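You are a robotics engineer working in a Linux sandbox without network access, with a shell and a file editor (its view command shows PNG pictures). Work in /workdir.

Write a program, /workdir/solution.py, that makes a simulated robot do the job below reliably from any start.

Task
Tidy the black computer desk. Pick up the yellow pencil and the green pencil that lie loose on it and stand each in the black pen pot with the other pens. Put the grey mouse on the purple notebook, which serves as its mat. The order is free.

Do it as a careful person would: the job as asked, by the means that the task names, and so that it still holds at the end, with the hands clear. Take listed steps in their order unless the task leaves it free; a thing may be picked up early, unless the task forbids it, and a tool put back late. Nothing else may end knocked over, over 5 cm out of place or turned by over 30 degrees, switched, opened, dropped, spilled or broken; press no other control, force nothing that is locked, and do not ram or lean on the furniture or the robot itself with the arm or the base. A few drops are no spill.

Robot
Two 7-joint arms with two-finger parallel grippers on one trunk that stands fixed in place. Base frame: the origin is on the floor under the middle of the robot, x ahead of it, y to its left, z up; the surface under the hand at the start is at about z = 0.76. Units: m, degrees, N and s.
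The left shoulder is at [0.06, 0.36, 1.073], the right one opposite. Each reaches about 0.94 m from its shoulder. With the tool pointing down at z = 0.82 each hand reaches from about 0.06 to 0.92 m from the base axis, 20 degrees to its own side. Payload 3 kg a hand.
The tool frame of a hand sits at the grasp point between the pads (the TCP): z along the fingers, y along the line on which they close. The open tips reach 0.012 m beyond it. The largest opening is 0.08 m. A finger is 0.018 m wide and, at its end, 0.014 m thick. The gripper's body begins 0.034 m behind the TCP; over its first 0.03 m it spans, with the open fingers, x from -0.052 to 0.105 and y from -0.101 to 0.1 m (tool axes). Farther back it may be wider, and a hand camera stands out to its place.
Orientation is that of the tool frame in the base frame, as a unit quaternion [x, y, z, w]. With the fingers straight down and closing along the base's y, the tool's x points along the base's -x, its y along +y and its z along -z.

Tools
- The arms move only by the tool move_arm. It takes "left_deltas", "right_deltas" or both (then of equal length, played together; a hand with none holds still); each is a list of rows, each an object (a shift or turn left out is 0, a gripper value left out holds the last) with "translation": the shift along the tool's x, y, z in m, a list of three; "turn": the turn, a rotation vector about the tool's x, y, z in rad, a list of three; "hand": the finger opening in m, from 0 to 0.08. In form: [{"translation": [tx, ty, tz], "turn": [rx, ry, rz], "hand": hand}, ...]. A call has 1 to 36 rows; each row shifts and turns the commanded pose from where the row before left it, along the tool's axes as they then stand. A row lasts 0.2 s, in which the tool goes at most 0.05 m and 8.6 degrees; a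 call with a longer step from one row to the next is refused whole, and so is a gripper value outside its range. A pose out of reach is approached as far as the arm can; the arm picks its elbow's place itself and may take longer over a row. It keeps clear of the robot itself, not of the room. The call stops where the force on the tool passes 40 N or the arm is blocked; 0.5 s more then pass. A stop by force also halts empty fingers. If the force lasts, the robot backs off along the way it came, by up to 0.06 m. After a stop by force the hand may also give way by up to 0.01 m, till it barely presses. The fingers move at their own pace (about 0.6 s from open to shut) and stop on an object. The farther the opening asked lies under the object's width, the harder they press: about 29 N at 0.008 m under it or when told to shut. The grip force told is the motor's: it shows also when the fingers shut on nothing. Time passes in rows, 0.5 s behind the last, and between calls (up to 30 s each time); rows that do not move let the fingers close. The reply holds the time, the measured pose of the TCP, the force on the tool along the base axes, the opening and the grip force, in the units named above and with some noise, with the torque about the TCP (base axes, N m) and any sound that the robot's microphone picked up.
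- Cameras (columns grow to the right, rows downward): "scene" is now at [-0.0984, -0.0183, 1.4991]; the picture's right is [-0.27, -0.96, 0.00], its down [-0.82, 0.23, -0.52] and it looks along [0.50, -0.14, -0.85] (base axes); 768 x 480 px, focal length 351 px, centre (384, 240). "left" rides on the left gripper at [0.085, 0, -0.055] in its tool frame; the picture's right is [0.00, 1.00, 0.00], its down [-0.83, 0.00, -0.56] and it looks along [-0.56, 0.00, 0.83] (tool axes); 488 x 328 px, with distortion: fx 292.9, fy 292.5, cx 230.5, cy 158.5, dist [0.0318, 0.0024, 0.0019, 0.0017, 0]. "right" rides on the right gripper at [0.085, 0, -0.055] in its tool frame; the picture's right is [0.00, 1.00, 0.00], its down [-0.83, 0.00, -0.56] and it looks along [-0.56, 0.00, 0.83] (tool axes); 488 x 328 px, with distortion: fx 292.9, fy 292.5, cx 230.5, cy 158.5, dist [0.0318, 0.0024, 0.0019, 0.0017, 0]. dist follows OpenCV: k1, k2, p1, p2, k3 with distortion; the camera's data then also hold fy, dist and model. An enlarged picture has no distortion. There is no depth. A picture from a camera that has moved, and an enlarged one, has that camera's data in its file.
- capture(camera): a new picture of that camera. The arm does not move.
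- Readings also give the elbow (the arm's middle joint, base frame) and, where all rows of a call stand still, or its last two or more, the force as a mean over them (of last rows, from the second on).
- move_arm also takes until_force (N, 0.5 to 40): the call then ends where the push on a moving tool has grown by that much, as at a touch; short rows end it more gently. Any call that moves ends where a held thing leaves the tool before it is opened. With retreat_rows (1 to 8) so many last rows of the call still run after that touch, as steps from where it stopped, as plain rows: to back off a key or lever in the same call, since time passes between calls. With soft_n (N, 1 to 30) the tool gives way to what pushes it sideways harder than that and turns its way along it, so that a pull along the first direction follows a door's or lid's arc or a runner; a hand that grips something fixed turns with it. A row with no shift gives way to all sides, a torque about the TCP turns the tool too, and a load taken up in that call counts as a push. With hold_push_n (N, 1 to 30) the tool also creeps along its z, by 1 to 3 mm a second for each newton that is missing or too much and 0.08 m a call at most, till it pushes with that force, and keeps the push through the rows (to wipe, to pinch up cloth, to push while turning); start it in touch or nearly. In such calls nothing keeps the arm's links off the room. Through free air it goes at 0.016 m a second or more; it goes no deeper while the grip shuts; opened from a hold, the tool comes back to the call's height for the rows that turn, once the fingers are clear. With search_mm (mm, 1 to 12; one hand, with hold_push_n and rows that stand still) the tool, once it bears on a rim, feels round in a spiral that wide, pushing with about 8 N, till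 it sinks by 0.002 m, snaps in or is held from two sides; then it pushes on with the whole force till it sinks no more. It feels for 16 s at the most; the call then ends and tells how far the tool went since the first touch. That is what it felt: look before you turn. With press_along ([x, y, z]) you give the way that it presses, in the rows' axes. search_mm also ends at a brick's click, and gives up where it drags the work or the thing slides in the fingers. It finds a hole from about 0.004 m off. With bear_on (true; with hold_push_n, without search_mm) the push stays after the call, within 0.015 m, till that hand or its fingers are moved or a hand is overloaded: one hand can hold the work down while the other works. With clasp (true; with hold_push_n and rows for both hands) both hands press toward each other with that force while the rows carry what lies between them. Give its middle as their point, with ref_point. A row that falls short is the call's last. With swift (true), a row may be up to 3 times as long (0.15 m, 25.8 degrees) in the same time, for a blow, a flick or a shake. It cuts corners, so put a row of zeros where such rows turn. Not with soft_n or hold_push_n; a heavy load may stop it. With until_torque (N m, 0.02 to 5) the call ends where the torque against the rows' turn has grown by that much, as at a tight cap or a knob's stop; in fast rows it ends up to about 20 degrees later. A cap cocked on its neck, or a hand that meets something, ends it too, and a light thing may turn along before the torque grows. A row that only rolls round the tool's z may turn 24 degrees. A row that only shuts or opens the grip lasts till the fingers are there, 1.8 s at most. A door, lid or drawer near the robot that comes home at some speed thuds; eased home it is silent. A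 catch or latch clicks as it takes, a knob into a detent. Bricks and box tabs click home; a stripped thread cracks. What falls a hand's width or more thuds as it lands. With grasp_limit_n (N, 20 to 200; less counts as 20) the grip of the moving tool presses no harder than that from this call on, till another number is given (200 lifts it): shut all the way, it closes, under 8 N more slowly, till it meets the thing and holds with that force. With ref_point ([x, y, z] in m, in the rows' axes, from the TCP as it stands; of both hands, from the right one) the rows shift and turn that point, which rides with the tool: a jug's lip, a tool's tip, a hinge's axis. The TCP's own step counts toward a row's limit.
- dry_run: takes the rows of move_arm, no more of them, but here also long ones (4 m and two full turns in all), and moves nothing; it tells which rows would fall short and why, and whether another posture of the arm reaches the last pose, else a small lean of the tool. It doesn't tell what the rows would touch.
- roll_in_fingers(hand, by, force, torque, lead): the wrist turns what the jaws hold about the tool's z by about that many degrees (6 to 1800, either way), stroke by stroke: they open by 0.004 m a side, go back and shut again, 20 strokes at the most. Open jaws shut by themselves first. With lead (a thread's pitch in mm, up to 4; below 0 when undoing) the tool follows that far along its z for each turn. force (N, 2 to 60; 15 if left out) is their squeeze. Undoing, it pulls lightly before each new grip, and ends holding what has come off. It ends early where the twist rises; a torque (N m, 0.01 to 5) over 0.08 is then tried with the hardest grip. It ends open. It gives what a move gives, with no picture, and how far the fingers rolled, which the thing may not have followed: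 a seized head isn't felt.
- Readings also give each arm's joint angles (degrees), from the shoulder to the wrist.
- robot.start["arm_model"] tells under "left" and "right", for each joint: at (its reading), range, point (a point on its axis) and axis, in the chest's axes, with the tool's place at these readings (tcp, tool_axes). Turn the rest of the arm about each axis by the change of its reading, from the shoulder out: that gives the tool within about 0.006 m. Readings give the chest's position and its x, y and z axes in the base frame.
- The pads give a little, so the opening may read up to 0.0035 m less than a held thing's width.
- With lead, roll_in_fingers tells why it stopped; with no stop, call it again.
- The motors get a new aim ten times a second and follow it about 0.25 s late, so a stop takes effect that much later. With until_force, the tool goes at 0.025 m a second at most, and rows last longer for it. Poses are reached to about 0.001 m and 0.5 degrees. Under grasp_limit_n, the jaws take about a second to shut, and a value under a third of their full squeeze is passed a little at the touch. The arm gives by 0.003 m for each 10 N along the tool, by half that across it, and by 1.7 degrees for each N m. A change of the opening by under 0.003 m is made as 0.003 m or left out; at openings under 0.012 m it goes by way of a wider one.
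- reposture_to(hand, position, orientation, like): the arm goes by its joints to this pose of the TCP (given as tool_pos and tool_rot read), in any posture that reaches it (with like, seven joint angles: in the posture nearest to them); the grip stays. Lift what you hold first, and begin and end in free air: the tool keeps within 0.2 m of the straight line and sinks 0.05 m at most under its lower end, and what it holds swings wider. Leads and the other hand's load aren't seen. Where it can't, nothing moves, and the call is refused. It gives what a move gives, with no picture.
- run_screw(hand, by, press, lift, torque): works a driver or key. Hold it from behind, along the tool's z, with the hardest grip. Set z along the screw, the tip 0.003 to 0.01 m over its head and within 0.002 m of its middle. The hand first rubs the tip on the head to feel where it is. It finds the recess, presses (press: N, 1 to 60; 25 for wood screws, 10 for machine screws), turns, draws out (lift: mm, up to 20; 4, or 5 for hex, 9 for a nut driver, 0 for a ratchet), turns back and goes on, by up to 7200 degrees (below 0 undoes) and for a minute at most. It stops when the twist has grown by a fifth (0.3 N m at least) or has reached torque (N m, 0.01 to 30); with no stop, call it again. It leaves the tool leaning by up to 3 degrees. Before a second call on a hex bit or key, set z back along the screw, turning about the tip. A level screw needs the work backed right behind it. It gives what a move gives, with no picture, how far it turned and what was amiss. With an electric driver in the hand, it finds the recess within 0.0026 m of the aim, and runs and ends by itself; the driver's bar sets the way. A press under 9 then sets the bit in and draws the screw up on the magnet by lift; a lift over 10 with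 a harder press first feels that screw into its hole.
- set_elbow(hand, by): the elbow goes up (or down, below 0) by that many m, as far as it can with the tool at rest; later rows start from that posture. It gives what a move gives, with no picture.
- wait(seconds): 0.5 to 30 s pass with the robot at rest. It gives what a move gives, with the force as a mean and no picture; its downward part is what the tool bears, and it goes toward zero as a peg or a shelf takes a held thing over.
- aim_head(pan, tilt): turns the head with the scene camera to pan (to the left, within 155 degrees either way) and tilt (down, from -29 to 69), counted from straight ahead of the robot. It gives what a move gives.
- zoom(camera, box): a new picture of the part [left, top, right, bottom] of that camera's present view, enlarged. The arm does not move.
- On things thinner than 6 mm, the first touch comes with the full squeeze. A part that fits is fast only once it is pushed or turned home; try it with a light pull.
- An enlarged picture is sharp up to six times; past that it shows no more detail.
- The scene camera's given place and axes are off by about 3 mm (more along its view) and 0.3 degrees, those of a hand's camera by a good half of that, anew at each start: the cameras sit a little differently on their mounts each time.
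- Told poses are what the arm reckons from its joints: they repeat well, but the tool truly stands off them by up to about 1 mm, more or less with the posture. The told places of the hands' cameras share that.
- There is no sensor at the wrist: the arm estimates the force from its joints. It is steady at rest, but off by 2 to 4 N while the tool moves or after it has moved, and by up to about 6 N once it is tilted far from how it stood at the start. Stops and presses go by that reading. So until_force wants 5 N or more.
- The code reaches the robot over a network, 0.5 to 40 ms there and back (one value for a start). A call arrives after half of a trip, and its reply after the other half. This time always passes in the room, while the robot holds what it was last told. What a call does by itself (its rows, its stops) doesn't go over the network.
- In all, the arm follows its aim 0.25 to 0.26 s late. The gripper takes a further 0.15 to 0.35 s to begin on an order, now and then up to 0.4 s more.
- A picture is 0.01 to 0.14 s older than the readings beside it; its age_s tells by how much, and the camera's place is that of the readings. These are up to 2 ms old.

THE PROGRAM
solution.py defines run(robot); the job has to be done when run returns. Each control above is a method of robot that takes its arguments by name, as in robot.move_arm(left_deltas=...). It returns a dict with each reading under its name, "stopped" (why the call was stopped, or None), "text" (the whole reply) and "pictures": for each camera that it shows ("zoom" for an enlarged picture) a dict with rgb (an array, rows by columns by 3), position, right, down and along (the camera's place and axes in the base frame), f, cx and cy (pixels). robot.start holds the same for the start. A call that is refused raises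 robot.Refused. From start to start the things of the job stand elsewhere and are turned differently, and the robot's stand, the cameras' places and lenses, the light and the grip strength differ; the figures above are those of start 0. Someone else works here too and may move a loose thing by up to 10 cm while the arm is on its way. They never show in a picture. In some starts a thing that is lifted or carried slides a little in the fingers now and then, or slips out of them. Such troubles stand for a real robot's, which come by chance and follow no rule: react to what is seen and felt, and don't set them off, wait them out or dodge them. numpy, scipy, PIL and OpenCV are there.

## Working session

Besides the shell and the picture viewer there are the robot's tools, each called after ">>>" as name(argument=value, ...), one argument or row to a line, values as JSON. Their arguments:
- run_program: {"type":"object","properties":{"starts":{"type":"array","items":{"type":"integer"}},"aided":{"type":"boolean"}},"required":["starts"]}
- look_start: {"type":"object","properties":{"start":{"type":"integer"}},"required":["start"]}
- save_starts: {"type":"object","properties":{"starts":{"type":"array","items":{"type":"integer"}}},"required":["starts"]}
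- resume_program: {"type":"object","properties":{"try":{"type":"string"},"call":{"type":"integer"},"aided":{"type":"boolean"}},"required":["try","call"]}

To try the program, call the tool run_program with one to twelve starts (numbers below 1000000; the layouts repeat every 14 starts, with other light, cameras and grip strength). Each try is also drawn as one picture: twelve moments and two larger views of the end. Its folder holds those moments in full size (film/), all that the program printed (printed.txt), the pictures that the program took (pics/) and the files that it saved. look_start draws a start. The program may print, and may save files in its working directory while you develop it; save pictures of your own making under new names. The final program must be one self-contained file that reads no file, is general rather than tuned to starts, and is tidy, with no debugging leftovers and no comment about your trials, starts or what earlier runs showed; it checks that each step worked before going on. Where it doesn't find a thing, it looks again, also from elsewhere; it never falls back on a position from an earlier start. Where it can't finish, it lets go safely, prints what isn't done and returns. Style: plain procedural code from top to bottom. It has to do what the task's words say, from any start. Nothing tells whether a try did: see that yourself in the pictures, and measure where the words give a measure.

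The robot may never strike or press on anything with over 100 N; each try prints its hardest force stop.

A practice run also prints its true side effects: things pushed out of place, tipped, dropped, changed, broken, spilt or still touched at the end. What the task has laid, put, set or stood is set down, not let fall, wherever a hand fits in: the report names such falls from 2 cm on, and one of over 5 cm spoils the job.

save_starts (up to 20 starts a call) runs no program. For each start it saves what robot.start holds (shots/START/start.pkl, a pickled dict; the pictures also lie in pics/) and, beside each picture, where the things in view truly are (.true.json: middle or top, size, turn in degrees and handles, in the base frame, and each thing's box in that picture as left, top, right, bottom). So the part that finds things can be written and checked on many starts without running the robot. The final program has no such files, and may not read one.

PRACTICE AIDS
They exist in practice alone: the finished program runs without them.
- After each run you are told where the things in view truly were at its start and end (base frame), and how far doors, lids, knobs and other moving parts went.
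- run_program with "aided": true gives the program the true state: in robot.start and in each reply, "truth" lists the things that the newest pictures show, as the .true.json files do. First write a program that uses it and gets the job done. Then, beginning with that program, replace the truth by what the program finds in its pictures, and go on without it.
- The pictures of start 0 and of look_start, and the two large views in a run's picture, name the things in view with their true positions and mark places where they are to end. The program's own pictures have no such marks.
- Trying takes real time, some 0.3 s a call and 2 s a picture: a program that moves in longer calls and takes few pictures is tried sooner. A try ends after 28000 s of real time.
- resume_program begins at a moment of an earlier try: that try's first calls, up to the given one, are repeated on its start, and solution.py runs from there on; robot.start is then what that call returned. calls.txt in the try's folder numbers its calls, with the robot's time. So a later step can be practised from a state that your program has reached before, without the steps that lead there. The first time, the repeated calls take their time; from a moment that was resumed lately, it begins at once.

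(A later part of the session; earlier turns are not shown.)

```bash
cd /workdir/dev; cat p6b_carry.py p7_pencil.py
```

```text
# ---------------------------------------------------------------- taking up and setting down

def take_up(robot, side, load, opening):
    """Shut the fingers and lift a little. Returns whether the load came along; if not, the hand is open and clear."""
    set_fingers(robot, side, 0)
    log("shut", now[side + "_width"], now[side + "_grip_force"])  #DBG
    if abs(now[side + "_width"] - load["width"]) < 0.003 + 0.1 * load["width"]:
        shift(robot, side, 0.02 * UP, 0.005)
        if holds(side, load):
            return True
    log("missed", load["name"], now[side + "_width"])  #DBG
    set_fingers(robot, side, opening)
    shift(robot, side, 0.07 * UP)
    return False


def note_left(load):
    """Note a load as lying right under the hand, where it has been set down or lost."""
    place, rotation = tool(load["side"])
    foot, yaw = place + rotation @ load["foot"], yaw_of(rotation @ load["axes"][:, 0])
    thing = as_thing(np.r_[foot[:2], yaw], floor_at(foot))
    if load["name"] in PENCILS:
        thing = {"ends": thing["at"] + PENCIL_RADIUS * UP + np.outer([-0.5, 0.5], PENCIL_LENGTH * heading(yaw))}
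    world[load["name"]] = thing


def placings(load, feet, yaws, costs, skip=()):
    """Chains that set a load down level, with its middle over these places."""
    rotations = turn(UP, yaws) @ load["axes"].T
    places = feet - rotations @ load["foot"]
    gap = hand_gap(places, rotations, hand_points(load["width"] + 0.017, load), names(load) + skip)
    return stack(places, rotations, np.where(gap > 0.01, costs + 4 * shortfall(gap, 0.035), np.inf), [0.03 * UP])


def on_free_desk(load, side, goal):
    """Placings on the bare desk, where that arm can take the load up again, best near its goal."""
    feet = desk_map(0, 0.025, -0.06).reshape(-1, 3)
    feet = feet[thing_gap(feet, names(load)) > 0.045]
    reach = norm((feet - shoulder(side))[:, :2])
    costs = 30 * np.maximum(reach - 0.62, 0) + 20 * np.maximum(0.4 - reach, 0) + 4 * norm(feet - goal)
    yaws = np.arange(12) * np.pi / 6
    feet, costs, yaws = np.repeat(feet, len(yaws), 0), np.repeat(costs, len(yaws)), np.tile(yaws, len(feet))
    points = placed(feet, turn(UP, yaws), (load["points"] - load["foot"]) @ load["axes"])
    return placings(load, feet, yaws, np.where(on_desk(points, -0.03).all(1), costs, np.inf))


def set_down(robot, load):
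    """Lower a load from just above its place till it stands, let go and lift the hand off."""
    side = load["side"]
    place, rotation = tool(side)
    foot = place + rotation @ load["foot"]
    place = place - (foot[2] - DESK_Z) * UP
    glide(robot, side, [(place + (floor_at(foot) + 0.018) * UP, rotation)], 0.005, until_force=9)
    for floor in (floor_at(foot), 0):
        if touch_down(robot, side, place + (floor - 0.003) * UP, rotation) > 0.001:
            break
    note_left(load)
    set_fingers(robot, side, min(load["width"] + 0.017, WIDE_OPEN))
    shift(robot, side, 0.07 * UP)


def lay_aside(robot, load, side, goal):
    """Set a load down on the bare desk, for that arm to take on to its goal; failing that, right below."""
    for near in (middle_of(goal), tool(load["side"])[0]):
        if go_to(robot, load["side"], on_free_desk(load, side, near), load, names(load)) is not None:
            break
    if holds(load["side"], load):
        set_down(robot, load)
    else:
        note_left(load)


# ---------------------------------------------------------------- the pencils

def length_error(paint):
    return abs(norm(paint[1] - paint[0]) - np.ptp(PAINT))


def locate_pencil(robot, side, name):
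    """Look closely at a pencil; from two sides if it may lie on something or be partly hidden."""
    picture = locate(robot, side, name)
    if not picture:
        return False
    first = world[name]
    gap = thing_gap(np.linspace(*first["ends"], 20), (name,)).min()
    log("lies", round(length_error(first["paint"]), 4), round(gap, 4))  #DBG
    if gap > 0.002 and length_error(first["paint"]) < 0.005:
        return True
    if look_aslant(robot, side, middle_of(name), 0.28, 0.55, [picture["position"]]):
        other = capture(robot, side)
        paint = find_paint(other, name)
        if paint is not None and norm(paint.mean(0) - middle_of(name)) < 0.04:
            matched = min(paint, paint[::-1], key=lambda ends: norm(ends - first["paint"]).sum())
            heights = DESK_Z + PENCIL_TOP + np.arange(0, 0.1, 0.001)[:, None, None]
            here, there = at_height(picture, first["paint"], heights), at_height(other, matched, heights)
            steps = np.argmin(norm(here - there), 0)
            raised = here[np.where(steps > 4, steps, 0), [0, 1]]
            world[name] = as_pencil(raised if length_error(raised) < length_error(paint) + 0.005 else paint)
            seen(name, world[name]); log("raised", steps)  #DBG
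    return True


def pencil_grasps(name):
    """Chains for grasps near either end of a pencil, the fingers reaching down to what it lies on; and which end."""
    ends = world[name]["ends"]
    choice = grid([0, 1], [0, 0.01, 0.05], np.radians([10, 0, 20, 35]), [0, -0.004, 0.004, -0.007, 0.007])
    near, tilt, aside = choice[:, 0].astype(int), choice[:, 2:3], choice[:, 3:]
    along = unit(ends[1 - near] - ends[near])
    across = unit(np.cross(along, UP))
    above = np.cross(across, along)
    fingers = np.sin(tilt) * along - np.cos(tilt) * above
    rotations = np.stack([np.cross(across, fingers), across, fingers], -1)
    corner = ends[near] + (np.where(near, 0.012, 0.007) + choice[:, 1])[:, None] * along - PENCIL_RADIUS * above
    places = corner + aside * across - rotations @ np.array([-FINGER_HALF_WIDTH, 0, FINGERTIP])
    raised = corner[:, 2:] > DESK_Z + 0.005
    points = np.vstack([finger_points(PENCIL_OPENING), hand_points(PENCIL_OPENING)])
    gap = hand_gap(places + 0.014 * raised * UP, rotations, points, (name,))
    costs = near + np.minimum(400 * choice[:, 1], 6) + 8 * np.abs(tilt[:, 0] - np.radians(10)) + 5 * shortfall(gap, 0.008)
    costs += 2 * raised[:, 0] + 3 * ~on_desk(corner, -0.01) + 6e4 * aside[:, 0] ** 2
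    return stack(places, rotations, np.where(gap > 0, costs, np.inf), [0.1 * UP, 0.025 * UP]), near


def rollings(name):
    """Chains that put the shut fingertips on a pencil and roll it aside, out to where one of its ends is free."""
    ends = world[name]["ends"]
    share, sign, cover, flip, tilt = grid([0.2, 0.4, 0.6, 0.8], [-1, 1], [0.002, 0.005, 0.009, 0.013], [-1, 1], [0, 0.2, -0.2]).T[..., None]
    along = unit((ends[1] - ends[0]) * [1, 1, 0])
    aside = sign * np.cross(along, UP)
    rotations = turn(aside, tilt[:, 0]) @ np.stack(np.broadcast_arrays(flip * np.cross(UP, along), flip * along, -UP), -1)
    top = ends[0] + share * (ends[1] - ends[0]) + (PENCIL_RADIUS + 0.014 * np.abs(tilt)) * UP
    start = top + (FINGER_HALF_WIDTH - cover) * aside - FINGERTIP * rotations[..., 2]
    places = np.stack([start + 0.1 * UP, start + 0.022 * UP, start, start + (2 * cover + 0.003) * aside], 1)
    rotations = np.repeat(rotations[:, None], places.shape[1], 1)
    gap = hand_gap(places, rotations, np.vstack([finger_points(0), hand_points(0)]), (name,)).min(1)
    rolled = np.linspace(*ends, 12) + ((cover + 0.002) * aside)[:, None]
    room = thing_gap(rolled, (name,))
    free_end = np.maximum(room[:, :3].min(1), room[:, -3:].min(1))
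    costs = 10 * shortfall(free_end, 0.028) + 2 * shortfall(room.min(1), 0.004).clip(0, 2) + 2 * shortfall(gap, 0.003)
    costs += 3 * ~on_desk(rolled, -0.012).all(1) + 4 * np.abs(tilt[:, 0]) - 0.2 * np.abs(share[:, 0] - 0.5)
    return places, rotations, np.where(gap > -0.004, costs, np.inf)


def roll_out(robot, side, name):
    """Roll a pencil a little way out from where the fingers do not fit round it."""
    set_fingers(robot, side, 0)
    places, rotations, _ = chains = rollings(name)
    way = go_to(robot, side, chains, skip=(name,))
    log("nudge", way, way is not None and chains[2][way].round(2))  #DBG
    if way is not None:
        (_, above, start, end), rotation = places[way], rotations[way, 0]
        for offset in np.outer([0, 0.002, 0.004], unit(end - start)):
            glide(robot, side, [(above + offset, rotation)], 0.01)
            if touch_down(robot, side, start + offset - 0.002 * UP, rotation) < 0.0055:
                place = tool(side)[0] - 0.002 * UP
                glide(robot, side, [(place, rotation), (place + end - start - 2 * offset, rotation)], 0.002)
                break
        shift(robot, side, 0.08 * UP)
    set_fingers(robot, side, PENCIL_OPENING)


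def pencil_load(side, name, ends):
    """A held pencil, by its near and far end in tool axes."""
    along = unit(ends[1] - ends[0])
    above = unit(np.cross([0, 1, 0], along))
    return {"name": name, "side": side, "width": 0.007, "ends": ends, "points": np.linspace(*ends, 12),
            "foot": ends.mean(0) - PENCIL_RADIUS * above, "axes": np.stack([along, np.cross(above, along), above], 1)}


def grasped(side, name, near, place, rotation):
    """The load that a hand has once it shuts on a pencil at this pose."""
    return pencil_load(side, name, (world[name]["ends"][[near, 1 - near]] - place) @ rotation * [1, 0, 1])


def reach_for(robot, side, name, chains, near):
    """Bring the fingers over a pencil, look again and lower them round it. Returns the load to be, or why there is none."""
    grasp = go_to(robot, side, chains, skip=(name,))
    if grasp is None:
        return "no room"
    glide(robot, side, [(chains[0][grasp, 1], chains[1][grasp, 1])], 0.015)
    picture = capture(robot, side)
    ends = track_pencil(picture, name, near[grasp])
    seen(name, None if ends is None else {"ends": ends})  #DBG
    outcome = "moved"
    if ends is not None:
        world[name] = {"ends": ends}
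        if "keyboard" in world:
            world["keyboard"] = find_keyboard(picture, world["keyboard"]) or world["keyboard"]
        places, rotations, costs = pencil_grasps(name)[0]
        alike = np.flatnonzero((norm(places[:, -1] - places[grasp, -1]) < 0.015) & (rotations[:, -1, :, 2] @ rotations[grasp, -1, :, 2] > 0.999))
        log("grasp", grasp, alike[np.argmin(costs[alike])], costs[grasp].round(2), costs[alike].min().round(2), costs.min().round(2))  #DBG
        grasp = alike[np.argmin(costs[alike])]
        place, rotation, outcome = places[grasp, -1], rotations[grasp, -1], "no room"
        if np.isfinite(costs[grasp]):
            glide(robot, side, [(places[grasp, 1], rotation)], 0.005)
            if touch_down(robot, side, place - 0.001 * UP, rotation) < 0.0055:
                return grasped(side, name, near[grasp], *tool(side))
    shift(robot, side, 0.08 * UP)
    return outcome


def pick_pencil(robot, side, name):
    """Pick a pencil up by one end, unless only the other arm reaches it. Returns the load, or None."""
    set_fingers(robot, side, PENCIL_OPENING)
    cramped = 0
    for _ in range(8):
        if not locate_pencil(robot, side, name):
            break
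        chains, near = pencil_grasps(name)
        if not postures_for(side, chains, (name, "other arm")) and pencil_arm(name) != side:
            break
        if cramped > 1 or chains[2].min() > 7:
            roll_out(robot, side, name)
            cramped = 0
            continue
        outcome = reach_for(robot, side, name, chains, near)
        if outcome == "no room":
            cramped += 1
        elif outcome != "moved":
            return outcome if take_up(robot, side, outcome, PENCIL_OPENING) else None
    return None


def check_hold(robot, load, earlier):
    """See how the pencil sits in the fingers, and correct the load if it has slid. Returns whether it had.

    Glare can mislead a look. So the way that it pointed before a correction is kept, and has a vote in the next look.
    """
    data = camera_now(robot, load["side"])
    pictures = [enlarge(robot, load["side"], data["position"] + data["along"] + np.outer(rows, data["down"]))
                for rows in ((-0.52, -0.12), (-0.13, 0.27))]
    believed, along = load["axes"][:, 0], held_direction(pictures, load)
    inhand(load); log("held", np.degrees(np.arcsin([believed[2], along[2], along[1]])).round(1))  #DBG
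    if earlier:
        along = unit(np.median([earlier[0], believed, along], 0))
    if norm(along - believed) < 0.04:
        return False
    earlier.append(believed)
    reach = load["ends"][:, :1] / believed[0]
    load.update(pencil_load(load["side"], load["name"], load["ends"] + reach * (along - believed)))
    return True


def free_lines(avoid):
    """Lines along which a pencil goes into the pot clear of the pens, to rest on the rim: feet, ways up and costs."""
    centre = world["pot"]["at"] * [1, 1, 0]
    feet, outward = disc(POT_BORE - 0.012, 0.003), heading(np.arange(48) * np.pi / 24)
    feet, outward = np.repeat(feet, len(outward), 0), np.tile(outward, (len(feet), 1))
    span = (POT_BORE - PENCIL_RADIUS) * outward - feet
    leaning, skew = np.sum(span * outward, 1), norm(np.cross(span, outward))
    steady = (leaning > 0.012) & (leaning < 0.045) & (skew < 0.5 * leaning)
    feet, outward, span, leaning, skew = (part[steady] for part in (feet, outward, span, leaning, skew))
    feet = centre + feet + POT_FLOOR * UP
    resting, going = (unit(span - back * outward + (POT_RIM - POT_FLOOR) * UP) for back in (0, 0.008))
    reach = np.linspace(0, 0.19, 28)[:, None]
    points = np.concatenate([feet[:, None] + reach * direction[:, None] for direction in (going, resting)], 1)
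    gaps = [segment_distance(points, *ends).min(1) - STICKS[colour][1] for colour, ends in world["pot"].get("sticks", {}).items()]
    gaps += [norm(points - point).min(1) for point in avoid]
    gap = np.min(gaps + [np.full(len(feet), 0.03)], 0) - PENCIL_RADIUS
    costs = 8 * shortfall(gap, 0.014) + 25 * np.abs(leaning - 0.02) + skew / leaning
    marks, left, best = np.c_[feet, 0.03 * outward], costs.copy(), []
    for _ in range(40):
        best.append(np.argmin(left))
        left[norm(marks - marks[best[-1]]) < 0.007] = np.inf
    DBGV["line"] = np.repeat(gap[best], 24)  #DBG
    return feet[best], going[best], costs[best]


def insertions(load, avoid=()):
    """Chains that lower a held pencil into the pot."""
    rolls = np.arange(24) * np.pi / 12
    feet, ups, costs = (np.repeat(part, len(rolls), 0) for part in free_lines(avoid))
    near, far = load["ends"]
    rotations = turn(ups, np.resize(rolls, len(ups))) @ swing(unit(near - far), ups)
    places = feet - rotations @ far
    sticks = world["pot"].get("sticks", {})
    rim = world["pot"]["at"] * [1, 1, 0] + POT_RIM * UP + (POT_RADIUS - 0.003) * heading(np.arange(24) * np.pi / 12)
    around = np.vstack([rim] + [np.linspace(ends.mean(0), ends[1], 9) for ends in sticks.values()])
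    radii = np.r_[np.full(len(rim), 0.003), np.repeat([STICKS[colour][1] for colour in sticks], 9)]
    local = (around - places[:, None]) @ rotations
    close = np.min([(box_distance(local - (low + high) / 2, (high - low) / 2) - radii).min(1)
                    for low, high in hand_boxes(PENCIL_OPENING)], 0)
    points = hand_points(PENCIL_OPENING)
    gap = np.min([hand_gap(places + rise * ups, rotations, points, ("pot", load["name"])) for rise in (0, 0.1, 0.19)], 0)
    costs = costs + 5 * shortfall(close, 0.012) + 3 * shortfall(gap, 0.03)
    DBGV.update(close=close, gap=gap)  #DBG
    return stack(places, rotations, np.where((close > -0.002) & (gap > 0.008), costs, np.inf), [0.19 * ups, 0.1 * ups])


def stand_pencil(robot, load):
    """Lower a held pencil into the pot and let go of it there. Returns whether it got that far."""
    side, blocked, earlier = load["side"], [], []
    for _ in range(8):
        chains = insertions(load, blocked)
        way = go_to(robot, side, chains, load, names(load))
        if way is None:
            return False
        (over, _, seat), rotation = chains[0][way], chains[1][way, 0]
        up = unit(over - seat)
        log("insert", {k: round(float(v[way]), 4) for k, v in DBGV.items() if len(k) > 1}, "lean", np.degrees(np.arccos(up[2])).round(1), "cost", chains[2][way].round(2), chains[2].min().round(2))  #DBG
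        if len(earlier) < 2 and check_hold(robot, load, earlier):
            continue
        earlier = []
        if not pot_has_moved(robot, load):
            stopped = glide(robot, side, [(seat + 0.018 * up, rotation)], 0.005, until_force=8)
            log("lowered", stopped, now[side + "_force"])  #DBG
            if holds(side, load):
                touch_down(robot, side, tool(side)[0] - 0.021 * up, rotation)
            short = (tool(side)[0] - seat) @ up
            inhand(load)  #DBG
            if not holds(side, load) or short < 0.025 and not pot_has_moved(robot, load):
                set_fingers(robot, side, PENCIL_OPENING)
                shift(robot, side, 0.07 * up, 0.01)
                return True
            blocked.append(tool(side)[0] + rotation @ load["ends"][1])
            glide(robot, side, [(over, rotation)], 0.01)
        if not holds(side, load) or not study_pot(robot, side, load):
            break
    return False


def pencil_arm(name):
    """The arm that can best take a pencil from where it lies to the pot, or else one that can at least take it up."""
    ranked, skip = [], (name, "other arm")
    chains, near = pencil_grasps(name)
    for side in SIDES:
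        for cost, grasp, _ in postures_for(side, chains, skip)[:1]:
            load = grasped(side, name, near[grasp], chains[0][grasp, -1], chains[1][grasp, -1])
            onward = min(least_cost(side, insertions(load), skip), 16)
            ranked.append((cost + onward - 2 * (side == world["pot"].get("side")), side))
    log("arms", name, [(round(float(c), 1), s) for c, s in ranked])  #DBG
    return min(ranked)[1] if ranked else nearest_side(middle_of(name))[0]


def tidy_pencil(robot, name):
    """One try at standing a pencil in the pot."""
    if not all(thing in world or search(robot, thing) for thing in ("pot", name)):
        return
    rest_both(robot)
    side = pencil_arm(name)
    if world["pot"].get("side") != side and not study_pot(robot, side) or in_pot(name):
        return
    load = pick_pencil(robot, side, name)
    if not load:
        return
    if not stand_pencil(robot, load) and holds(side, load):
        lay_aside(robot, load, nearest_side(middle_of("pot"))[0], "pot")
        return
    note_left(load)
    study_pot(robot, side)


def in_pot(name):
    return name in world.get("pot", {}).get("sticks", {})
```

```bash
cd /workdir/dev; cat p8_mouse.py p9_run.py dbg.py dbg_run.py; cat t44.py; cat ed.py
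```

```text
# ---------------------------------------------------------------- the mouse

def mouse_grasps(onward=0):
    """Chains for grasps across the mouse's waist, each with a further cost for the way on from it."""
    mouse = world["mouse"]
    flip, along, tilt = grid([0, np.pi], [-0.012, -0.024, 0.002, 0.016], MOUSE_TILTS).T
    rotations = turn(UP, mouse["yaw"] + flip) @ turn([0, 1, 0], tilt) @ np.diag([-1.0, 1.0, -1.0])
    places = out_of(mouse, np.c_[along, 0 * along, 0.017 + 0.003 * np.abs(tilt)])
    points = hand_points(WIDE_OPEN)
    body = placed(places, rotations, points[points[:, 2] < -0.03])
    gap = np.minimum(hand_gap(places, rotations, points, ("mouse",)), body[..., 2].min(1) - mouse["at"][2] - 0.005)
    costs = 2 * np.abs(tilt) + 60 * np.abs(along + 0.012) + 5 * shortfall(gap, 0.015) + onward
    back = -rotations[..., 2]
    return stack(places, rotations, np.where(gap > -0.002, costs, np.inf), [0.06 * back + 0.05 * UP, 0.06 * back])


def mouse_load(side, place, rotation):
    """The load that a hand has once it shuts on the mouse at this pose."""
    mouse = world["mouse"]
    return {"name": "mouse", "side": side, "width": SIZE["mouse"][1], "up": rotation[2],
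            "points": (out_of(mouse, mouse_shell()[::2]) - place) @ rotation,
            "foot": (mouse["at"] - place) @ rotation, "axes": rotation.T @ turn(UP, mouse["yaw"])}


def pick_mouse(robot, side, onward):
    """Pick the mouse up, after a last look from close by. Returns the load, or None."""
    set_fingers(robot, side, WIDE_OPEN)
    doubted = []
    for _ in range(4):
        if not locate(robot, side, "mouse"):
            return None
        places, rotations, _ = chains = mouse_grasps(onward)
        grasp = go_to(robot, side, chains, skip=("mouse",))
        if grasp is None:
            return None
        place, rotation = places[grasp, -1], rotations[grasp, -1]
        glide(robot, side, [(places[grasp, 1], rotation)], 0.015)
        if mouse_still_there(capture(robot, side)) or any(norm(middle_of("mouse") - at) < 0.008 for at in doubted):
            glide(robot, side, [(place, rotation)], 0.005, until_force=8)
            log("down", (1000 * (tool(side)[0] - place)).round())  #DBG
            if norm(tool(side)[0] - place) < 0.008:
                load = mouse_load(side, *tool(side))
                return load if take_up(robot, side, load, WIDE_OPEN) else None
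        doubted.append(middle_of("mouse"))
        glide(robot, side, [(places[grasp, 1], rotation), (places[grasp, 0], rotation)])
    return None


def margins(poses):
    """How far the mouse lies inside the notebook's edges, at these poses in the notebook's frame."""
    return -box_distance(posed(poses, mouse_shell())[..., :2], SIZE["notebook"][:2] / 2).max(-1)


def on_notebook(load):
    """Placings that leave the mouse wholly on the notebook, best in its middle."""
    notebook = world["notebook"]
    poses = grid(np.linspace(-0.06, 0.06, 7), np.linspace(-0.036, 0.036, 5), np.arange(18) * np.pi / 9)
    poses = poses[margins(poses) > 0.008]
    feet = out_of(notebook, np.c_[poses[:, :2], np.full(len(poses), SIZE["notebook"][2])])
    costs = 50 * norm(poses[:, :2]) + 3 * shortfall(margins(poses), 0.04)
    return placings(load, feet, notebook["yaw"] + poses[:, 2], costs, ("notebook",))


def put_on_notebook(robot, load):
    """Carry the mouse over the notebook, see that this is still there, and set the mouse down. Returns whether it did."""
    for _ in range(3):
        if go_to(robot, load["side"], on_notebook(load), load, ("mouse", "notebook")) is None:
            break
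        before = world["notebook"]
        pictures = capture(robot, load["side"], load), enlarge(robot, "scene", surroundings(before["at"], 0.24), load)
        world["notebook"] = find_notebook(*pictures, guess=before)
        inhand(load); seen("notebook", world["notebook"])  #DBG
        if world["notebook"] is before:
            set_down(robot, load)
            return True
    return False


def mouse_plan():
    """The arm to take the mouse up, each grasp's further cost, the cost of a second trip, and the best arm for that."""
    places, rotations, _ = chains = mouse_grasps()
    skip = ("mouse", "other arm")
    loads = [mouse_load(None, places[i, -1], rotations[i, -1]) for i in range(len(MOUSE_TILTS))]
    puts = {side: [postures_for(side, on_notebook(load), skip + ("notebook",))[:40] for load in loads] for side in SIDES}
    relay, finisher = min((min([ways[0][0] + 6 * tilt ** 2 for ways, tilt in zip(puts[side], MOUSE_TILTS) if ways], default=100) + 4, side)
                          for side in SIDES)
    plans = []
    for side in SIDES:
        onward = np.full(len(places), float(relay))
        for _, grasp, q in postures_for(side, chains, skip)[::-1]:
            ways = puts[side][grasp % len(loads)]
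            onward[grasp] = min([relay] + [cost + np.abs(goal - q).max() / 80 for cost, _, goal in ways])
        plans.append((least_cost(side, mouse_grasps(onward), skip), side, onward))
    log("mouse plan", [(round(p[0], 1), p[1], p[2].min().round(1)) for p in plans], round(relay, 1), finisher)  #DBG
    return *min(plans)[1:], relay, finisher


def tidy_mouse(robot):
    """One try at putting the mouse on the notebook, or within easier reach of it."""
    if not all(thing in world or search(robot, thing) for thing in ("mouse", "notebook")):
        return
    rest_both(robot)
    side, onward, relay, finisher = mouse_plan()
    if onward.min() < relay and not locate(robot, side, "notebook"):
        return
    load = pick_mouse(robot, side, onward)
    if not load:
        return
    if least_cost(side, on_notebook(load), ("mouse", "notebook")) < relay + 2 and put_on_notebook(robot, load):
        picture = locate(robot, side, "mouse")
        if picture and (notice(picture, "notebook") or locate(robot, side, "notebook")):
            world["mouse"] = (find_mouse(picture) or world["mouse"]) | {"checked": True}
    elif holds(side, load):
        lay_aside(robot, load, finisher, "notebook")
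    else:
        note_left(load)


def on_mat():
    """Whether the mouse has been seen lying wholly on the notebook."""
    if not world.get("mouse", {}).get("checked"):
        return False
    mouse, notebook = world["mouse"], world["notebook"]
    return margins(np.r_[into(notebook, mouse["at"])[:2], mouse["yaw"] - notebook["yaw"]]) > 0.002


# ---------------------------------------------------------------- the job

def run(robot):
    now.update({key: value for key, value in robot.start.items() if key != "pictures"})
    learn_arms(robot.start)
    if not survey(robot):
        print("Nothing is done: the desk was not found.")
        return
    for _ in range(3):
        for name in sorted(2 * PENCILS, reverse=True):
            if not in_pot(name):
                log("=== try", name)  #DBG
                tidy_pencil(robot, name)
        for _ in range(3):
            if not on_mat():
                log("=== try mouse")  #DBG
                tidy_mouse(robot)
    rest_both(robot)
    left = [f"the {name} is not in the pot" for name in PENCILS if not in_pot(name)]
    left += [] if on_mat() else ["the mouse is not on the notebook"]
    print("Not done: " + "; ".join(left) + "." if left else "All done.")
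import pickle, time
KEPT=[]; TAG=['']; LOG=[]
def log(*a):
    LOG.append(' '.join(['[%.0f]'%now.get('time',0)]+[str(x) for x in a]))
def keep(camera,picture):
    KEPT.append({'tag':TAG[0],'camera':camera,'pic':{k:(v if k!='rgb' else cv2.imencode('.png',v)[1]) for k,v in picture.items()},'truth':now.get('truth'),'now':{k:v for k,v in now.items() if k not in('scene','truth','text','arm_model')},'world':pickle.loads(pickle.dumps({k:{a:b for a,b in v.items() if a not in('views',)} for k,v in world.items()}))})
    log('pic',len(KEPT)-1,camera,TAG[0])
def dump():
    pickle.dump(KEPT,open('kept.pkl','wb')); open('log.txt','w').write('\n'.join(LOG)+'\n')
DBGV={}; TRUE={}
def truths(n):
    for t in now.get('truth',[]): TRUE[t['name'],t.get('id',0) if t['name'] not in('pen','pencil') else tuple(t['box'] if 0 else [0])]=t
    return [t for t in now.get('truth',[]) if t['name'] in n]
def seen(name,f):
    if not f: return log('seen',name,None)
    c=f['ends'].mean(0) if 'ends' in f else f['at']
    tn={'pot':('pen pot',),'mouse':('computer mouse',),'notebook':('notebook',),'keyboard':('keyboard',),'white':('marker pen',)}.get(name,('pencil',) if name in PENCILS else ('pen',))
    T=truths(tn); s=''
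    if T:
        t=min(T,key=lambda t:norm(c-t['centre'])); y=f['yaw']-np.pi/2 if 'yaw' in f else yaw_of(f['ends'][1]-f['ends'][0]) if 'ends' in f else 0
        s='err %s yaw %.0f tilt %s'%(((c-t['centre'])*1000).round().astype(int)[:3 if 'ends' in f else 2],(np.degrees(y)-t['yaw']+180)%360-180,t.get('tilt'))
    log('seen',name,c.round(3),round(f.get('score',0),2),s)
def inhand(load):
    T=truths(('pencil',) if load['name'] in PENCILS else ('computer mouse',)); p,R=tool(load['side'])
    if not T: return log('inhand ?',now[load['side']+'_width'])
    t=min(T,key=lambda t:norm(p-t['centre'])); c=(np.array(t['centre'])-p)@R
    log('inhand',load['name'],'true',(c*1000).round(1),'model',(load['points'].mean(0)*1000).round(1),'w',now[load['side']+'_width'],'tilt',t.get('tilt'),'z',t.get('foot_top_z'))
def in_view(picture, points, border=0):
    pixels = project(picture, points)
    return np.all((pixels >= border) & (pixels <= np.array(picture["rgb"].shape[1::-1]) - 1 - border), -1)


run_job=run
def run(robot):
    import traceback
    try: run_job(robot)
    except Exception: print(traceback.format_exc()[-200:]); log(traceback.format_exc())
    finally: dump()
from t17 import *
d=sys.argv[1]; K=kept(d); s=int(d.split('start')[1]); learn_arms(pickle.load(open(f'shots/{s%14}/start.pkl','rb')))
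k=K[int(sys.argv[2])]; now.update(k['now']); world.clear(); world.update(k['world']); side=k['camera']
P,R=tool(side); P=P+0.06*R[:,2]; print('hand in mouse',into(world['mouse'],P).round(3),(turn(UP,-world['mouse']['yaw'])@R).round(2).tolist())
ld=mouse_load(side,P,R); ch=on_notebook(ld); print('real: finite',np.isfinite(ch[2]).sum(),ch[2].min(),least_cost(side,ch,('mouse','notebook')),least_cost(side,ch,('mouse','notebook','other arm')))
pl,ro,c=mouse_grasps()
for i in range(len(c)):
    ch=on_notebook(mouse_load(side,pl[i,-1],ro[i,-1])); print('%.1f/%d/%.1f'%(min(ch[2].min(),99),np.isfinite(ch[2]).sum(),least_cost(side,ch,('mouse','notebook'))),end=' ' if i%8<7 else '\n')
cv2.imwrite('v/show.png',cv2.resize(draw(s),None,fx=2,fy=2))
def sub(f,a,b):
    s=open('/workdir/dev/'+f).read(); assert s.count(a)==1,(f,s.count(a),a); open('/workdir/dev/'+f,'w').write(s.replace(a,b))
def cut(f,a,b,new):
    s=open('/workdir/dev/'+f).read(); i=s.index(a); j=s.index(b,i) if b else len(s); open('/workdir/dev/'+f,'w').write(s[:i]+new+s[j:])
```

```bash
cd /workdir/dev; cat p3_see.py p4_find.py
```

```text
# ---------------------------------------------------------------- pictures

def camera_axes(picture):
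    return np.array([picture["right"], picture["down"], picture["along"]], float)


def project(picture, points):
    """Pixel places (column, row) of base-frame points; far outside the picture for points it cannot show."""
    local = (points - picture["position"]) @ camera_axes(picture).T
    depth = np.maximum(local[..., 2], 1e-3)
    x, y = np.clip(local[..., 0] / depth, -3, 3), np.clip(local[..., 1] / depth, -3, 3)
    k1, k2, p1, p2, k3 = picture.get("dist", np.zeros(5))
    r = np.minimum(x * x + y * y, 2)
    gain = 1 + r * (k1 + r * (k2 + r * k3))
    x, y = x * gain + 2 * p1 * x * y + p2 * (r + 2 * x * x), y * gain + p1 * (r + 2 * y * y) + 2 * p2 * x * y
    pixels = np.stack([picture["cx"] + picture["f"] * x, picture["cy"] + picture.get("fy", picture["f"]) * y], -1)
    return np.where(local[..., 2:] > 0.01, pixels - 0.5, -1e4)


def rays(picture, pixels):
    matrix = np.array([[picture["f"], 0, picture["cx"]], [0, picture.get("fy", picture["f"]), picture["cy"]], [0, 0, 1]])
    flat = cv2.undistortPoints(np.reshape(pixels, (-1, 1, 2)) + 0.5, matrix, np.array(picture.get("dist", np.zeros(5))))
    return unit(np.c_[flat[:, 0], np.ones(len(flat))] @ camera_axes(picture))


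def at_height(picture, points, z):
    """Where the lines of sight through these points meet the height z."""
    sight = points - picture["position"]
    return picture["position"] + sight * ((z - picture["position"][2]) / sight[..., 2:])


def pick(image, pixels):
    """The values of an image at pixel places; 0 outside it."""
    flat = pixels.astype(np.float32).reshape(-1, 2)
    rows = np.pad(flat, ((0, -len(flat) % 1024), (0, 0))).reshape(-1, 1024, 2)
    values = cv2.remap(np.asarray(image, np.float32), rows, None, cv2.INTER_LINEAR)
    return values.reshape((-1,) + image.shape[2:])[:len(flat)].reshape(pixels.shape[:-1] + image.shape[2:])


def sample(picture, image, points):
    """The values of an image of the picture's size at base-frame points."""
    return pick(image, project(picture, points))


def blur(image, sigma):
    return cv2.GaussianBlur(np.asarray(image, np.float32), (0, 0), sigma)


def hsv(rgb):
    """Hue (degrees), saturation and value (0 to 1)."""
    return np.moveaxis(cv2.cvtColor(np.asarray(rgb, np.float32) / 255, cv2.COLOR_RGB2HSV), -1, 0)


def hue_near(hue, middle, width):
    return ramp(np.abs((hue - middle + 180) % 360 - 180), 1.25 * width, 0.75 * width)


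def refine(score, start, steps):
    """Climb from start to the nearest peak of a score."""
    start = np.asarray(start, float)
    result = optimize.minimize(lambda x: -score(x), start, method="Nelder-Mead",
                               options={"initial_simplex": np.vstack([start, start + np.diag(steps)]),
                                        "xatol": 1e-4, "fatol": 1e-4})
    return result.x, -result.fun


def posed(poses, points):
    """Points of a thing's own frame in the base frame, for each pose (x, y, yaw) of the thing."""
    poses = np.asarray(poses, float)
    return placed(poses * [1, 1, 0], turn(UP, poses[..., 2]), points)


def outline(half, count):
    """Points round a rectangle, and the outward normals there."""
    t = (np.arange(count) + 0.5) / count * 2 - 1
    one = np.ones(count)
    points = np.vstack([np.c_[one, t], np.c_[-one, t], np.c_[t, one], np.c_[t, -one]])
    return points * half, np.trunc(points)


# ---------------------------------------------------------------- finding the desk by its monitor

def find_desk(picture):
    """The desk's middle and yaw, from the violet screen that stands on it, or None."""
    hue, saturation, value = hsv(blur(picture["rgb"], 1))
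    violet = hue_near(hue, 249, 15) * ramp(saturation, 0.2, 0.35) * ramp(value, 0.15, 0.25)
    labels, count = ndimage.label(ndimage.binary_opening(violet > 0.5, iterations=2))
    if not count:
        return None
    pixels = np.argwhere(labels == 1 + np.argmax(np.bincount(labels.ravel())[1:]))[:, ::-1]
    sight = rays(picture, pixels.mean(0))[0]
    middle = np.array([0, (SCREEN_BOTTOM + SCREEN_TOP) / 2])
    if len(pixels) < 500 or sight[2] > -0.1:
        return None
    edge, normals = outline(np.array([SCREEN_WIDTH, SCREEN_TOP - SCREEN_BOTTOM]) / 2, 14)

    def contrast(poses, image, reach):
        inner, outer = (sample(picture, image, posed(poses, np.c_[np.zeros(len(edge)), middle + edge + s * normals]))
                        for s in (-reach, reach))
        return np.mean(inner * (1 - outer), -1)

    guess = at_height(picture, picture["position"] + sight, middle[1])
    offsets = np.arange(-0.24, 0.25, 0.02)
    poses = np.r_[guess[:2], yaw_of(sight)] + grid(offsets, offsets, np.radians(np.arange(-75, 76, 5)))
    scores = contrast(poses, blur(violet, 2), 0.02)
    fits = []
    for pose in poses[np.argsort(-scores)[:6]]:
        for reach in (0.012, 0.005):
            image = blur(violet, 0.5 * reach * picture["f"] / norm(guess - picture["position"]))
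            pose, score = refine(lambda x: contrast(x, image, reach), pose, [reach, reach, 3 * reach])
        fits.append((score, *pose))
    score, *pose = max(fits)
    log("desk", np.round(pose, 3), round(score, 2))  #DBG
    if score < 0.42:
        return None
    return {"at": posed(pose, np.array([[*-SCREEN_ON_DESK, DESK_Z]]))[0], "yaw": pose[2]}


# ---------------------------------------------------------------- finding things in pictures

def prepare(picture, load=None):
    """Add to a picture its colours with the cast taken out, and the part that neither robot nor monitor hides."""
    rgb = blur(picture["rgb"], 0.7)
    _, saturation, value = hsv(rgb)
    grey = (saturation < 0.22) & (value > 0.1) & (value < 0.85)
    cast = np.median(rgb[grey] / rgb[grey].mean(1, keepdims=True), 0) if grey.mean() > 0.05 else 1
    picture["colour"] = rgb / cast
    picture["hsv"] = hsv(picture["colour"])
    picture["light"] = np.log(picture["colour"].mean(2) + 12)
    clear = np.ones(rgb.shape[:2], np.uint8)
    corners = grid(*[[-1, 1]] * 3)
    shapes = [out_of(frame, box_points(-half, half, 0.03)) for frame, half in solids()[:1] if "desk" in world]
    for side in SIDES:
        shapes += [placed(*tool(side), (high + low + corners * (high - low)) / 2)
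                   for low, high in hand_boxes(now[side + "_width"])]
        centres, radii = arm_balls(side, joints(side)[None])
        base = [(shoulder(side) - drop * UP, 0.09) for drop in (0, 0.08, 0.16, 0.24)]
        shapes += [centre + radius * unit(grid(*[[-1, 0, 1]] * 3)) for centre, radius in [*zip(centres[0], radii[:-4]), *base]]
    if load:
        shapes.append(placed(*tool(load["side"]), load["points"]))
    for shape in shapes:
        sight = shape - picture["position"]
        ahead = shape[sight @ picture["along"] > np.maximum(0.35 * norm(sight), 0.011)]
        if len(ahead):
            cv2.fillConvexPoly(clear, cv2.convexHull(project(picture, ahead).astype(np.int32)), 0)
    picture["clear"] = clear.astype(np.float32)
    return picture


def likeness(picture, colour):
    """How much each pixel looks like a colour, from 0 to 1."""
    hue, saturation, value = picture["hsv"]
    if colour == "white":
        return ramp(saturation, 0.25, 0.15) * ramp(value / np.median(value), 1.4, 1.9)
    if colour in ("black", "silver"):
        light = picture["light"]
        glint = ramp(cv2.morphologyEx(light, cv2.MORPH_TOPHAT, np.ones((11, 11))), 0.2, 0.7) * ramp(light - np.median(light), 0, 0.3)
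        dark = cv2.morphologyEx(np.minimum(light, np.median(light) + 0.2), cv2.MORPH_BLACKHAT, np.ones((35, 35)))
        return ramp(saturation, 0.5, 0.35) * np.maximum(glint, ramp(dark, 0.25, 0.7) * (colour == "black"))
    middle, width, least = {"yellow pencil": (53, 14, 0.3), "green pencil": (112, 24, 0.2), "purple": (284, 26, 0.1),
                            "red": (2, 16, 0.4), "blue": (219, 15, 0.35)}[colour]
    return hue_near(hue, middle, width) * ramp(saturation, 0.7 * least, 1.3 * least) * ramp(value, 0.08, 0.16)


def pixel_size(picture, place):
    return norm(place - picture["position"]) / picture["f"]


def on_desk(place, margin):
    return box_distance(into(world["desk"], place)[..., :2], DESK_SIZE / 2) < margin


def desk_map(height, cell, margin=0.05):
    """A grid of points over the desk."""
    half = DESK_SIZE / 2 + margin
    x, y = (np.arange(-h, h, cell) for h in half)
    return out_of(world["desk"], grid(x, y, [height])).reshape(len(x), len(y), 3)


def best_matches(views, points, weights, cell, count, turns):
    """The poses (x, y, yaw) on the desk at which weighted points of a thing gather most from (picture, image) pairs."""
    places, fine = desk_map(points[0, 2] - DESK_Z, cell), desk_map(points[0, 2] - DESK_Z, cell / 2)
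    flat = cv2.resize(sum(sample(*view, fine) for view in views), places.shape[1::-1], interpolation=cv2.INTER_AREA)
    reach = int(norm(points[:, :2]).max() / cell) + 2
    scores = []
    for yaw in turns:
        kernel = np.zeros((2 * reach + 1,) * 2, np.float32)
        cells = np.round((points @ turn(UP, yaw).T)[:, :2] / cell).astype(int) + reach
        np.add.at(kernel, tuple(cells.T), weights)
        scores.append(cv2.filter2D(flat, -1, kernel, borderType=cv2.BORDER_CONSTANT))
    best, which = np.max(scores, 0), np.argmax(scores, 0)
    peaks = np.argwhere((best == ndimage.maximum_filter(best, int(0.04 / cell))) & (best > 0))
    peaks = peaks[np.argsort(-best[tuple(peaks.T)])[:count]]
    return [np.r_[places[i, j, :2], world["desk"]["yaw"] + turns[which[i, j]]] for i, j in peaks]


def level(points, height):
    return np.c_[points, np.full(len(points), DESK_Z + height)]


def as_thing(pose, floor=0.0):
    return {"at": np.r_[pose[:2], DESK_Z + floor], "yaw": pose[2]}


def pose_of(thing):
    return np.r_[thing["at"][:2], thing["yaw"]]


def floor_at(place):
    """How high above the desk a thing at this place lies."""
    for name, top in (("notebook", SIZE["notebook"][2]), ("keyboard", 0.022)):
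        if name in world and box_distance(into(world[name], place)[:2], SIZE[name][:2] / 2) < 0:
            return top
    return 0.0


def find_notebook(*pictures, guess=None):
    """The notebook: a purple oblong. A guess is kept to unless the pictures speak against it."""
    half, top = SIZE["notebook"][:2] / 2, SIZE["notebook"][2]
    views = []
    for picture in pictures:
        purple, glare = likeness(picture, "purple"), ramp(picture["hsv"][2], 0.55, 0.75)
        views.append((picture, blur((purple - (1 - purple) * (1 - glare)) * picture["clear"], 1.5)))
    inside = grid(np.linspace(-0.95, 0.95, 20), np.linspace(-0.95, 0.95, 15)) * half
    edge, normals = outline(half, 16)
    points = level(np.vstack([inside, edge - 0.003 * normals, edge + 0.003 * normals]), top)
    weights = np.r_[np.ones(len(inside)), np.full(len(edge), 1.5), np.full(len(edge), -1.5)]
    weights /= np.abs(weights).sum()

    def fit(pose):
        return np.clip(sum(sample(*view, posed(pose, points)) for view in views), -1, 1) @ weights

    for pose in best_matches(views, points, weights, 0.006, 1, np.radians(np.arange(0, 180, 5))):
        pose, score = refine(fit, pose, [0.005, 0.005, 0.05])
        log("notebook fit", round(score, 2), guess and round(fit(pose_of(guess)), 2)); DBGV["n"] = score, guess and fit(pose_of(guess))  #DBG
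        if guess and norm(pose[:2] - guess["at"][:2]) < 0.027:
            break
        if score > (max(0.2, fit(pose_of(guess)) + 0.15) if guess else 0.45):
            return as_thing(pose) | {"score": score}
    return guess


def find_keyboard(picture, guess=None):
    """The keyboard: a light frame round a field of keys. With a guess, only that is refined."""
    half = SIZE["keyboard"][:2] / 2
    edge, normals = outline(half - 0.008, 24)
    edge = edge + 0.008 * normals
    rise = 0.014 + 0.04 * edge[:, 0]
    if guess:
        poses = [pose_of(guess)]
    else:
        scale = pixel_size(picture, world["desk"]["at"])
        detail = blur(np.abs(picture["light"] - blur(picture["light"], 0.004 / scale)).clip(0, 0.2), 0.004 / scale)
        inside = grid(np.linspace(-0.9, 0.9, 8), np.linspace(-0.97, 0.97, 24)) * half
        points = level(np.vstack([inside, edge + 0.018 * normals]), 0.02)
        weights = np.r_[np.ones(len(inside)) / len(inside), -0.7 * np.ones(len(edge)) / len(edge)]
        poses = best_matches([(picture, (detail - 0.03) * picture["clear"])], points, weights, 0.005, 1, np.radians(np.arange(-90, 90, 3)))

    def contrast(pose, reach):
        pairs = posed(pose, np.vstack([level(edge + s * normals, rise) for s in (-reach, reach)])).reshape(pose.shape[:-1] + (2, -1, 3))
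        light, clear = sample(picture, picture["light"], pairs), sample(picture, picture["clear"], pairs).min(-2)
        drift = norm(pose[..., :2] - guess["at"][:2]) if guess else 0
        return np.sum(np.clip((light[..., 0, :] - light[..., 1, :]) / 0.4, -0.3, 1) * clear, -1) / len(edge) - 50 * drift ** 2

    for pose in poses:
        near = pose + grid(np.arange(-0.015, 0.016, 0.003), np.arange(-0.015, 0.016, 0.003), np.arange(-0.04, 0.05, 0.02))
        pose = near[np.argmax(contrast(near, 0.003))]
        pose, score = refine(lambda x: contrast(x, 0.002), pose, [0.002, 0.002, 0.01])
        if score > (0.05 if guess else 0.5):
            return as_thing(pose) | {"score": score}
    return None


def mouse_shell():
    """Points on the mouse in its own frame (x to its front), ring by ring."""
    x = np.array([-0.056, -0.052, -0.046, -0.034, -0.02, -0.005, 0.032, 0.044, 0.051, 0.056])
    y = np.array([0.002, 0.015, 0.023, 0.030, 0.0315, 0.0305, 0.027, 0.023, 0.016, 0.002])
    x, y = np.r_[x, x], np.r_[y, -y]
    return np.vstack([np.c_[long * x + ahead, wide * y, z - fall * x] for long, wide, ahead, z, fall in MOUSE_RINGS])


def hull_outline(points):
    """Evenly spaced places round the hull of points in a plane, and the outward normals there."""
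    hull = cv2.convexHull(points.astype(np.float32), clockwise=False)[:, 0].astype(float)
    sides = np.roll(hull, -1, 0) - hull
    way = np.r_[0, np.cumsum(norm(sides))]
    stations = np.arange(64) / 64 * way[-1]
    index = np.searchsorted(way[:-1], stations, "right") - 1
    along = unit(sides[index])
    return hull[index] + along * (stations - way[index])[:, None], along[:, ::-1] * [1, -1]


def mouse_edge(picture, image, mouse, reach):
    """The step in an image across the outline of a mouse, the step along it, and where that outline shows."""
    edge, normals = hull_outline(project(picture, out_of(mouse, mouse_shell())))
    normals = normals * reach / pixel_size(picture, mouse["at"])
    pairs = edge + np.array([-normals, normals, normals[:, ::-1] * [1, -1], normals[:, ::-1] * [-1, 1]])
    values = pick(image, pairs)
    return values[0] - values[1], values[2] - values[3], pick(picture["clear"], pairs[:2]).min(0)


def find_mouse(picture):
    """The mouse: a smooth grey oval with a dark wheel."""
    grey = picture["light"] - 1.2 * ramp(picture["hsv"][1], 0.12, 0.3)

    def fit(mouse, reach):
        across, _, clear = mouse_edge(picture, grey, mouse, reach)
        return np.mean(np.tanh(across / 0.3) * clear)

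    def looks(mouse):
        """Credit for a dark wheel, less what the shell lacks in evenness."""
        shell = sample(picture, grey, out_of(mouse, grid(np.linspace(-0.04, 0, 9), np.linspace(-0.014, 0.014, 7), [0.034])))
        wheel = sample(picture, picture["light"], out_of(mouse, grid(np.linspace(0.022, 0.036, 5), [-0.002, 0, 0.002], [0.03])))
        return 0.3 * np.clip(np.median(shell) - np.percentile(wheel, 20), 0, 0.6) - 2 * max(np.std(shell) - 0.12, 0)

    edge, normals = hull_outline(mouse_shell()[:, :2])
    points = level(np.vstack([edge * 0.8, edge * 0.5, edge + 0.008 * normals, edge + 0.014 * normals]), 0.022)
    relative = np.clip(grey - np.median(picture["light"]), -0.2, 0.9) * picture["clear"]
    matches = best_matches([(picture, relative)], points, np.repeat([1, -1], 2 * len(edge)), 0.004, 4, np.radians(np.arange(0, 180, 10)))
    best = {"score": 0.75}
    for pose in [match + [0, 0, flip] for match in matches for flip in (0, np.pi)]:
        for reach in (0.006, 0.002):
            floor = floor_at(as_thing(pose)["at"])
            pose, score = refine(lambda x: fit(as_thing(x, floor), reach), pose, [reach, reach, 25 * reach])
        mouse = as_thing(pose, floor)
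        best = max(best, mouse | {"score": score + looks(mouse)}, key=lambda found: found["score"])
    return best if "at" in best else None


def mouse_still_there(picture):
    """Whether a close picture shows the mouse's outline, light on dark or dark on glare, where it was last seen."""
    mouse, scores = world["mouse"], []
    steps = np.linspace(-0.004, 0.004, 5)
    for change in grid(steps, steps, [-0.05, 0, 0.05]):
        across, along, clear = mouse_edge(picture, picture["light"], as_thing(pose_of(mouse) + change, mouse["at"][2] - DESK_Z), 0.0015)
        across = np.abs(ndimage.uniform_filter1d(across, 5, mode="wrap"))
        along = ndimage.uniform_filter1d(np.abs(along), 3, mode="wrap")
        scores.append(np.sum(np.maximum(across - along, 0) / (across + along + 0.05) * clear) / max(clear.sum(), 24))
    log("mouse there", round(max(scores), 2)); DBGV["m"] = max(scores)  #DBG
    return max(scores) > 0.42


def paint_of(picture, name):
    """How much of a pencil's colour each pixel holds; a blurred picture spreads this but keeps its sum."""
    return likeness(picture, name) * np.ptp(picture["colour"], axis=2) * picture["clear"]


def trace_pencil(picture, name, a, b):
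    """Follow a pencil's paint, and any glare on it, near the line from a to b. Gives its ends and its share of the way."""
    paint, paleness = paint_of(picture, name), picture["colour"].min(2) / 255
    for _ in range(3):
        axis = unit(b - a)
        across = unit(np.cross(axis, (a + b) / 2 - picture["position"]))
        s = np.arange(-0.06, norm(b - a) + 0.06, 0.0005)
        t = np.linspace(-0.011, 0.011, 45)
        strip, pale = (sample(picture, image, a + s[:, None, None] * axis + t[:, None] * across) for image in (paint, paleness))
        between = (s > 0) & (s < norm(b - a))
        deepest = np.percentile(strip.max(1)[between], 80)
        tinted = strip.max(1) > max(12, 0.25 * deepest)
        glare = ramp(pale, 0.55, 0.8) * ramp(pale - pale[:, [0, -1]].max(1, keepdims=True), 0.15, 0.3) * tinted[:, None]
        strip = np.maximum(strip, deepest * ndimage.grey_opening(glare, (50, 1)))
        amount = strip.sum(1)
        usual = np.percentile(amount[between], 80)
        on = (amount > 0.35 * usual) & (amount < 1.8 * usual) & tinted
        labels, count = ndimage.label(ndimage.binary_closing(ndimage.binary_opening(on, np.ones(6)), np.ones(50)))
        if not count:
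            return None
        on &= labels == 1 + np.argmax(np.bincount(labels)[1:])
        line = np.polyfit(s[on], strip[on] @ t / amount[on], 1, w=np.minimum(amount[on], usual) ** 2)
        a, b = (a + end * axis + np.polyval(line, end) * across for end in s[on][[0, -1]])
    narrow = np.median(amount[on] / strip[on].max(1)) * (t[1] - t[0]) < 0.013
    return (a, b, np.sum(on) * 0.0005 / max(norm(b - a), 1e-3)) if narrow else None


def find_paint(picture, name):
    """Where a pencil's paint begins and ends, the eraser's side first, as if it lay on the desk."""
    along = np.linspace(-0.066, 0.066, 45)
    points = level(grid(along, [0, -0.011, 0.011]), PENCIL_TOP)
    weights = np.tile([1, -0.7, -0.7], len(along)) / len(along)
    paint = likeness(picture, name) * picture["clear"]
    for pose in best_matches([(picture, paint)], points, weights, 0.003, 3, np.radians(np.arange(0, 180, 3))):
        found = trace_pencil(picture, name, *posed(pose, level(np.array([[-0.069, 0], [0.069, 0]]), PENCIL_TOP)))
        if not found or not 0.11 < norm(found[1] - found[0]) < 0.175 or found[2] < 0.7:
            continue
        if not on_desk((found[0] + found[1]) / 2, 0.01):
            continue
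        ends = np.array(found[:2])
        beyond = ends[:, None] + (ends - ends[::-1])[:, None] * np.linspace(0.09, 0.155, 6)[:, None]
        colour = sample(picture, picture["colour"], beyond)
        pink = np.mean(1.4 * colour[..., 0] - colour[..., 1], 1)
        return ends if pink[0] > pink[1] else ends[::-1]
    return None


def as_pencil(paint):
    """A pencil from the ends of its paint."""
    middle = paint.mean(0) - (PENCIL_TOP - PENCIL_RADIUS) * UP
    return {"ends": middle + np.outer([0, PENCIL_LENGTH] - PAINT.mean(), unit(paint[1] - paint[0])), "paint": paint}


def track_pencil(picture, name, near):
    """A pencil's ends from a close view of one of them, or None if it no longer lies where it was seen."""
    ends = world[name]["ends"]
    top = (PENCIL_TOP - PENCIL_RADIUS) * UP
    paint = (ends[0] + np.outer(PAINT, unit(ends[1] - ends[0])) + top)[[near, 1 - near]]
    found = trace_pencil(picture, name, *paint)
    if not found or norm(found[1] - found[0]) < 0.04 or norm(found[0] - paint[0]) > 0.012:
        return None
    along = unit(found[1] - found[0]) * (-1 if near else 1)
    if along @ unit(ends[1] - ends[0]) < 0.99:
        return None
    return found[0] - top + np.outer([0, PENCIL_LENGTH] - PAINT[near], along)


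def held_direction(pictures, load):
    """The way that a held pencil points, in tool axes.

    The hand's own pictures show its long edges as a fan of lines, which meet in that direction.
    """
    eye, axes = pictures[0]["position"], CAMERA_AXES @ tool(load["side"])[1].T
    rows, columns, middle = np.linspace(-0.33, 0.42, 125)[:, None], np.linspace(-0.11, 0.11, 265), -0.17
    edges = [norm(cv2.Sobel(blur(np.sqrt(picture["colour"]), 1), cv2.CV_32F, 1, 0, ksize=1))
             * cv2.dilate(blur(likeness(picture, load["name"]), 2), np.ones((1, 31))) for picture in pictures]

    def direction(x):
        return unit([np.cos(x[0]), x[1], np.sin(x[0])])

    def sharpness(x):
        right, down, ahead = CAMERA_AXES @ direction(x)
        taper, slope = np.array([ahead, right]) / (down - middle * ahead)
        fan = np.stack(np.broadcast_arrays(columns * (1 - taper * rows) + slope * rows, rows + middle, 1.0), -1)
        strip = np.max([sample(picture, image, eye + 0.1 * fan @ axes) for picture, image in zip(pictures, edges)], 0)
        profile = np.mean(strip / (strip.mean(1, keepdims=True) + 0.01), 0)
        return np.sum((profile - ndimage.gaussian_filter1d(profile, 5)) ** 2)

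    tries = grid(np.arcsin(load["axes"][2, 0]) + np.radians(np.arange(-12, 22, 3)), np.linspace(-0.012, 0.012, 5))
    return direction(refine(sharpness, max(tries, key=sharpness), [0.03, 0.004])[0])
```

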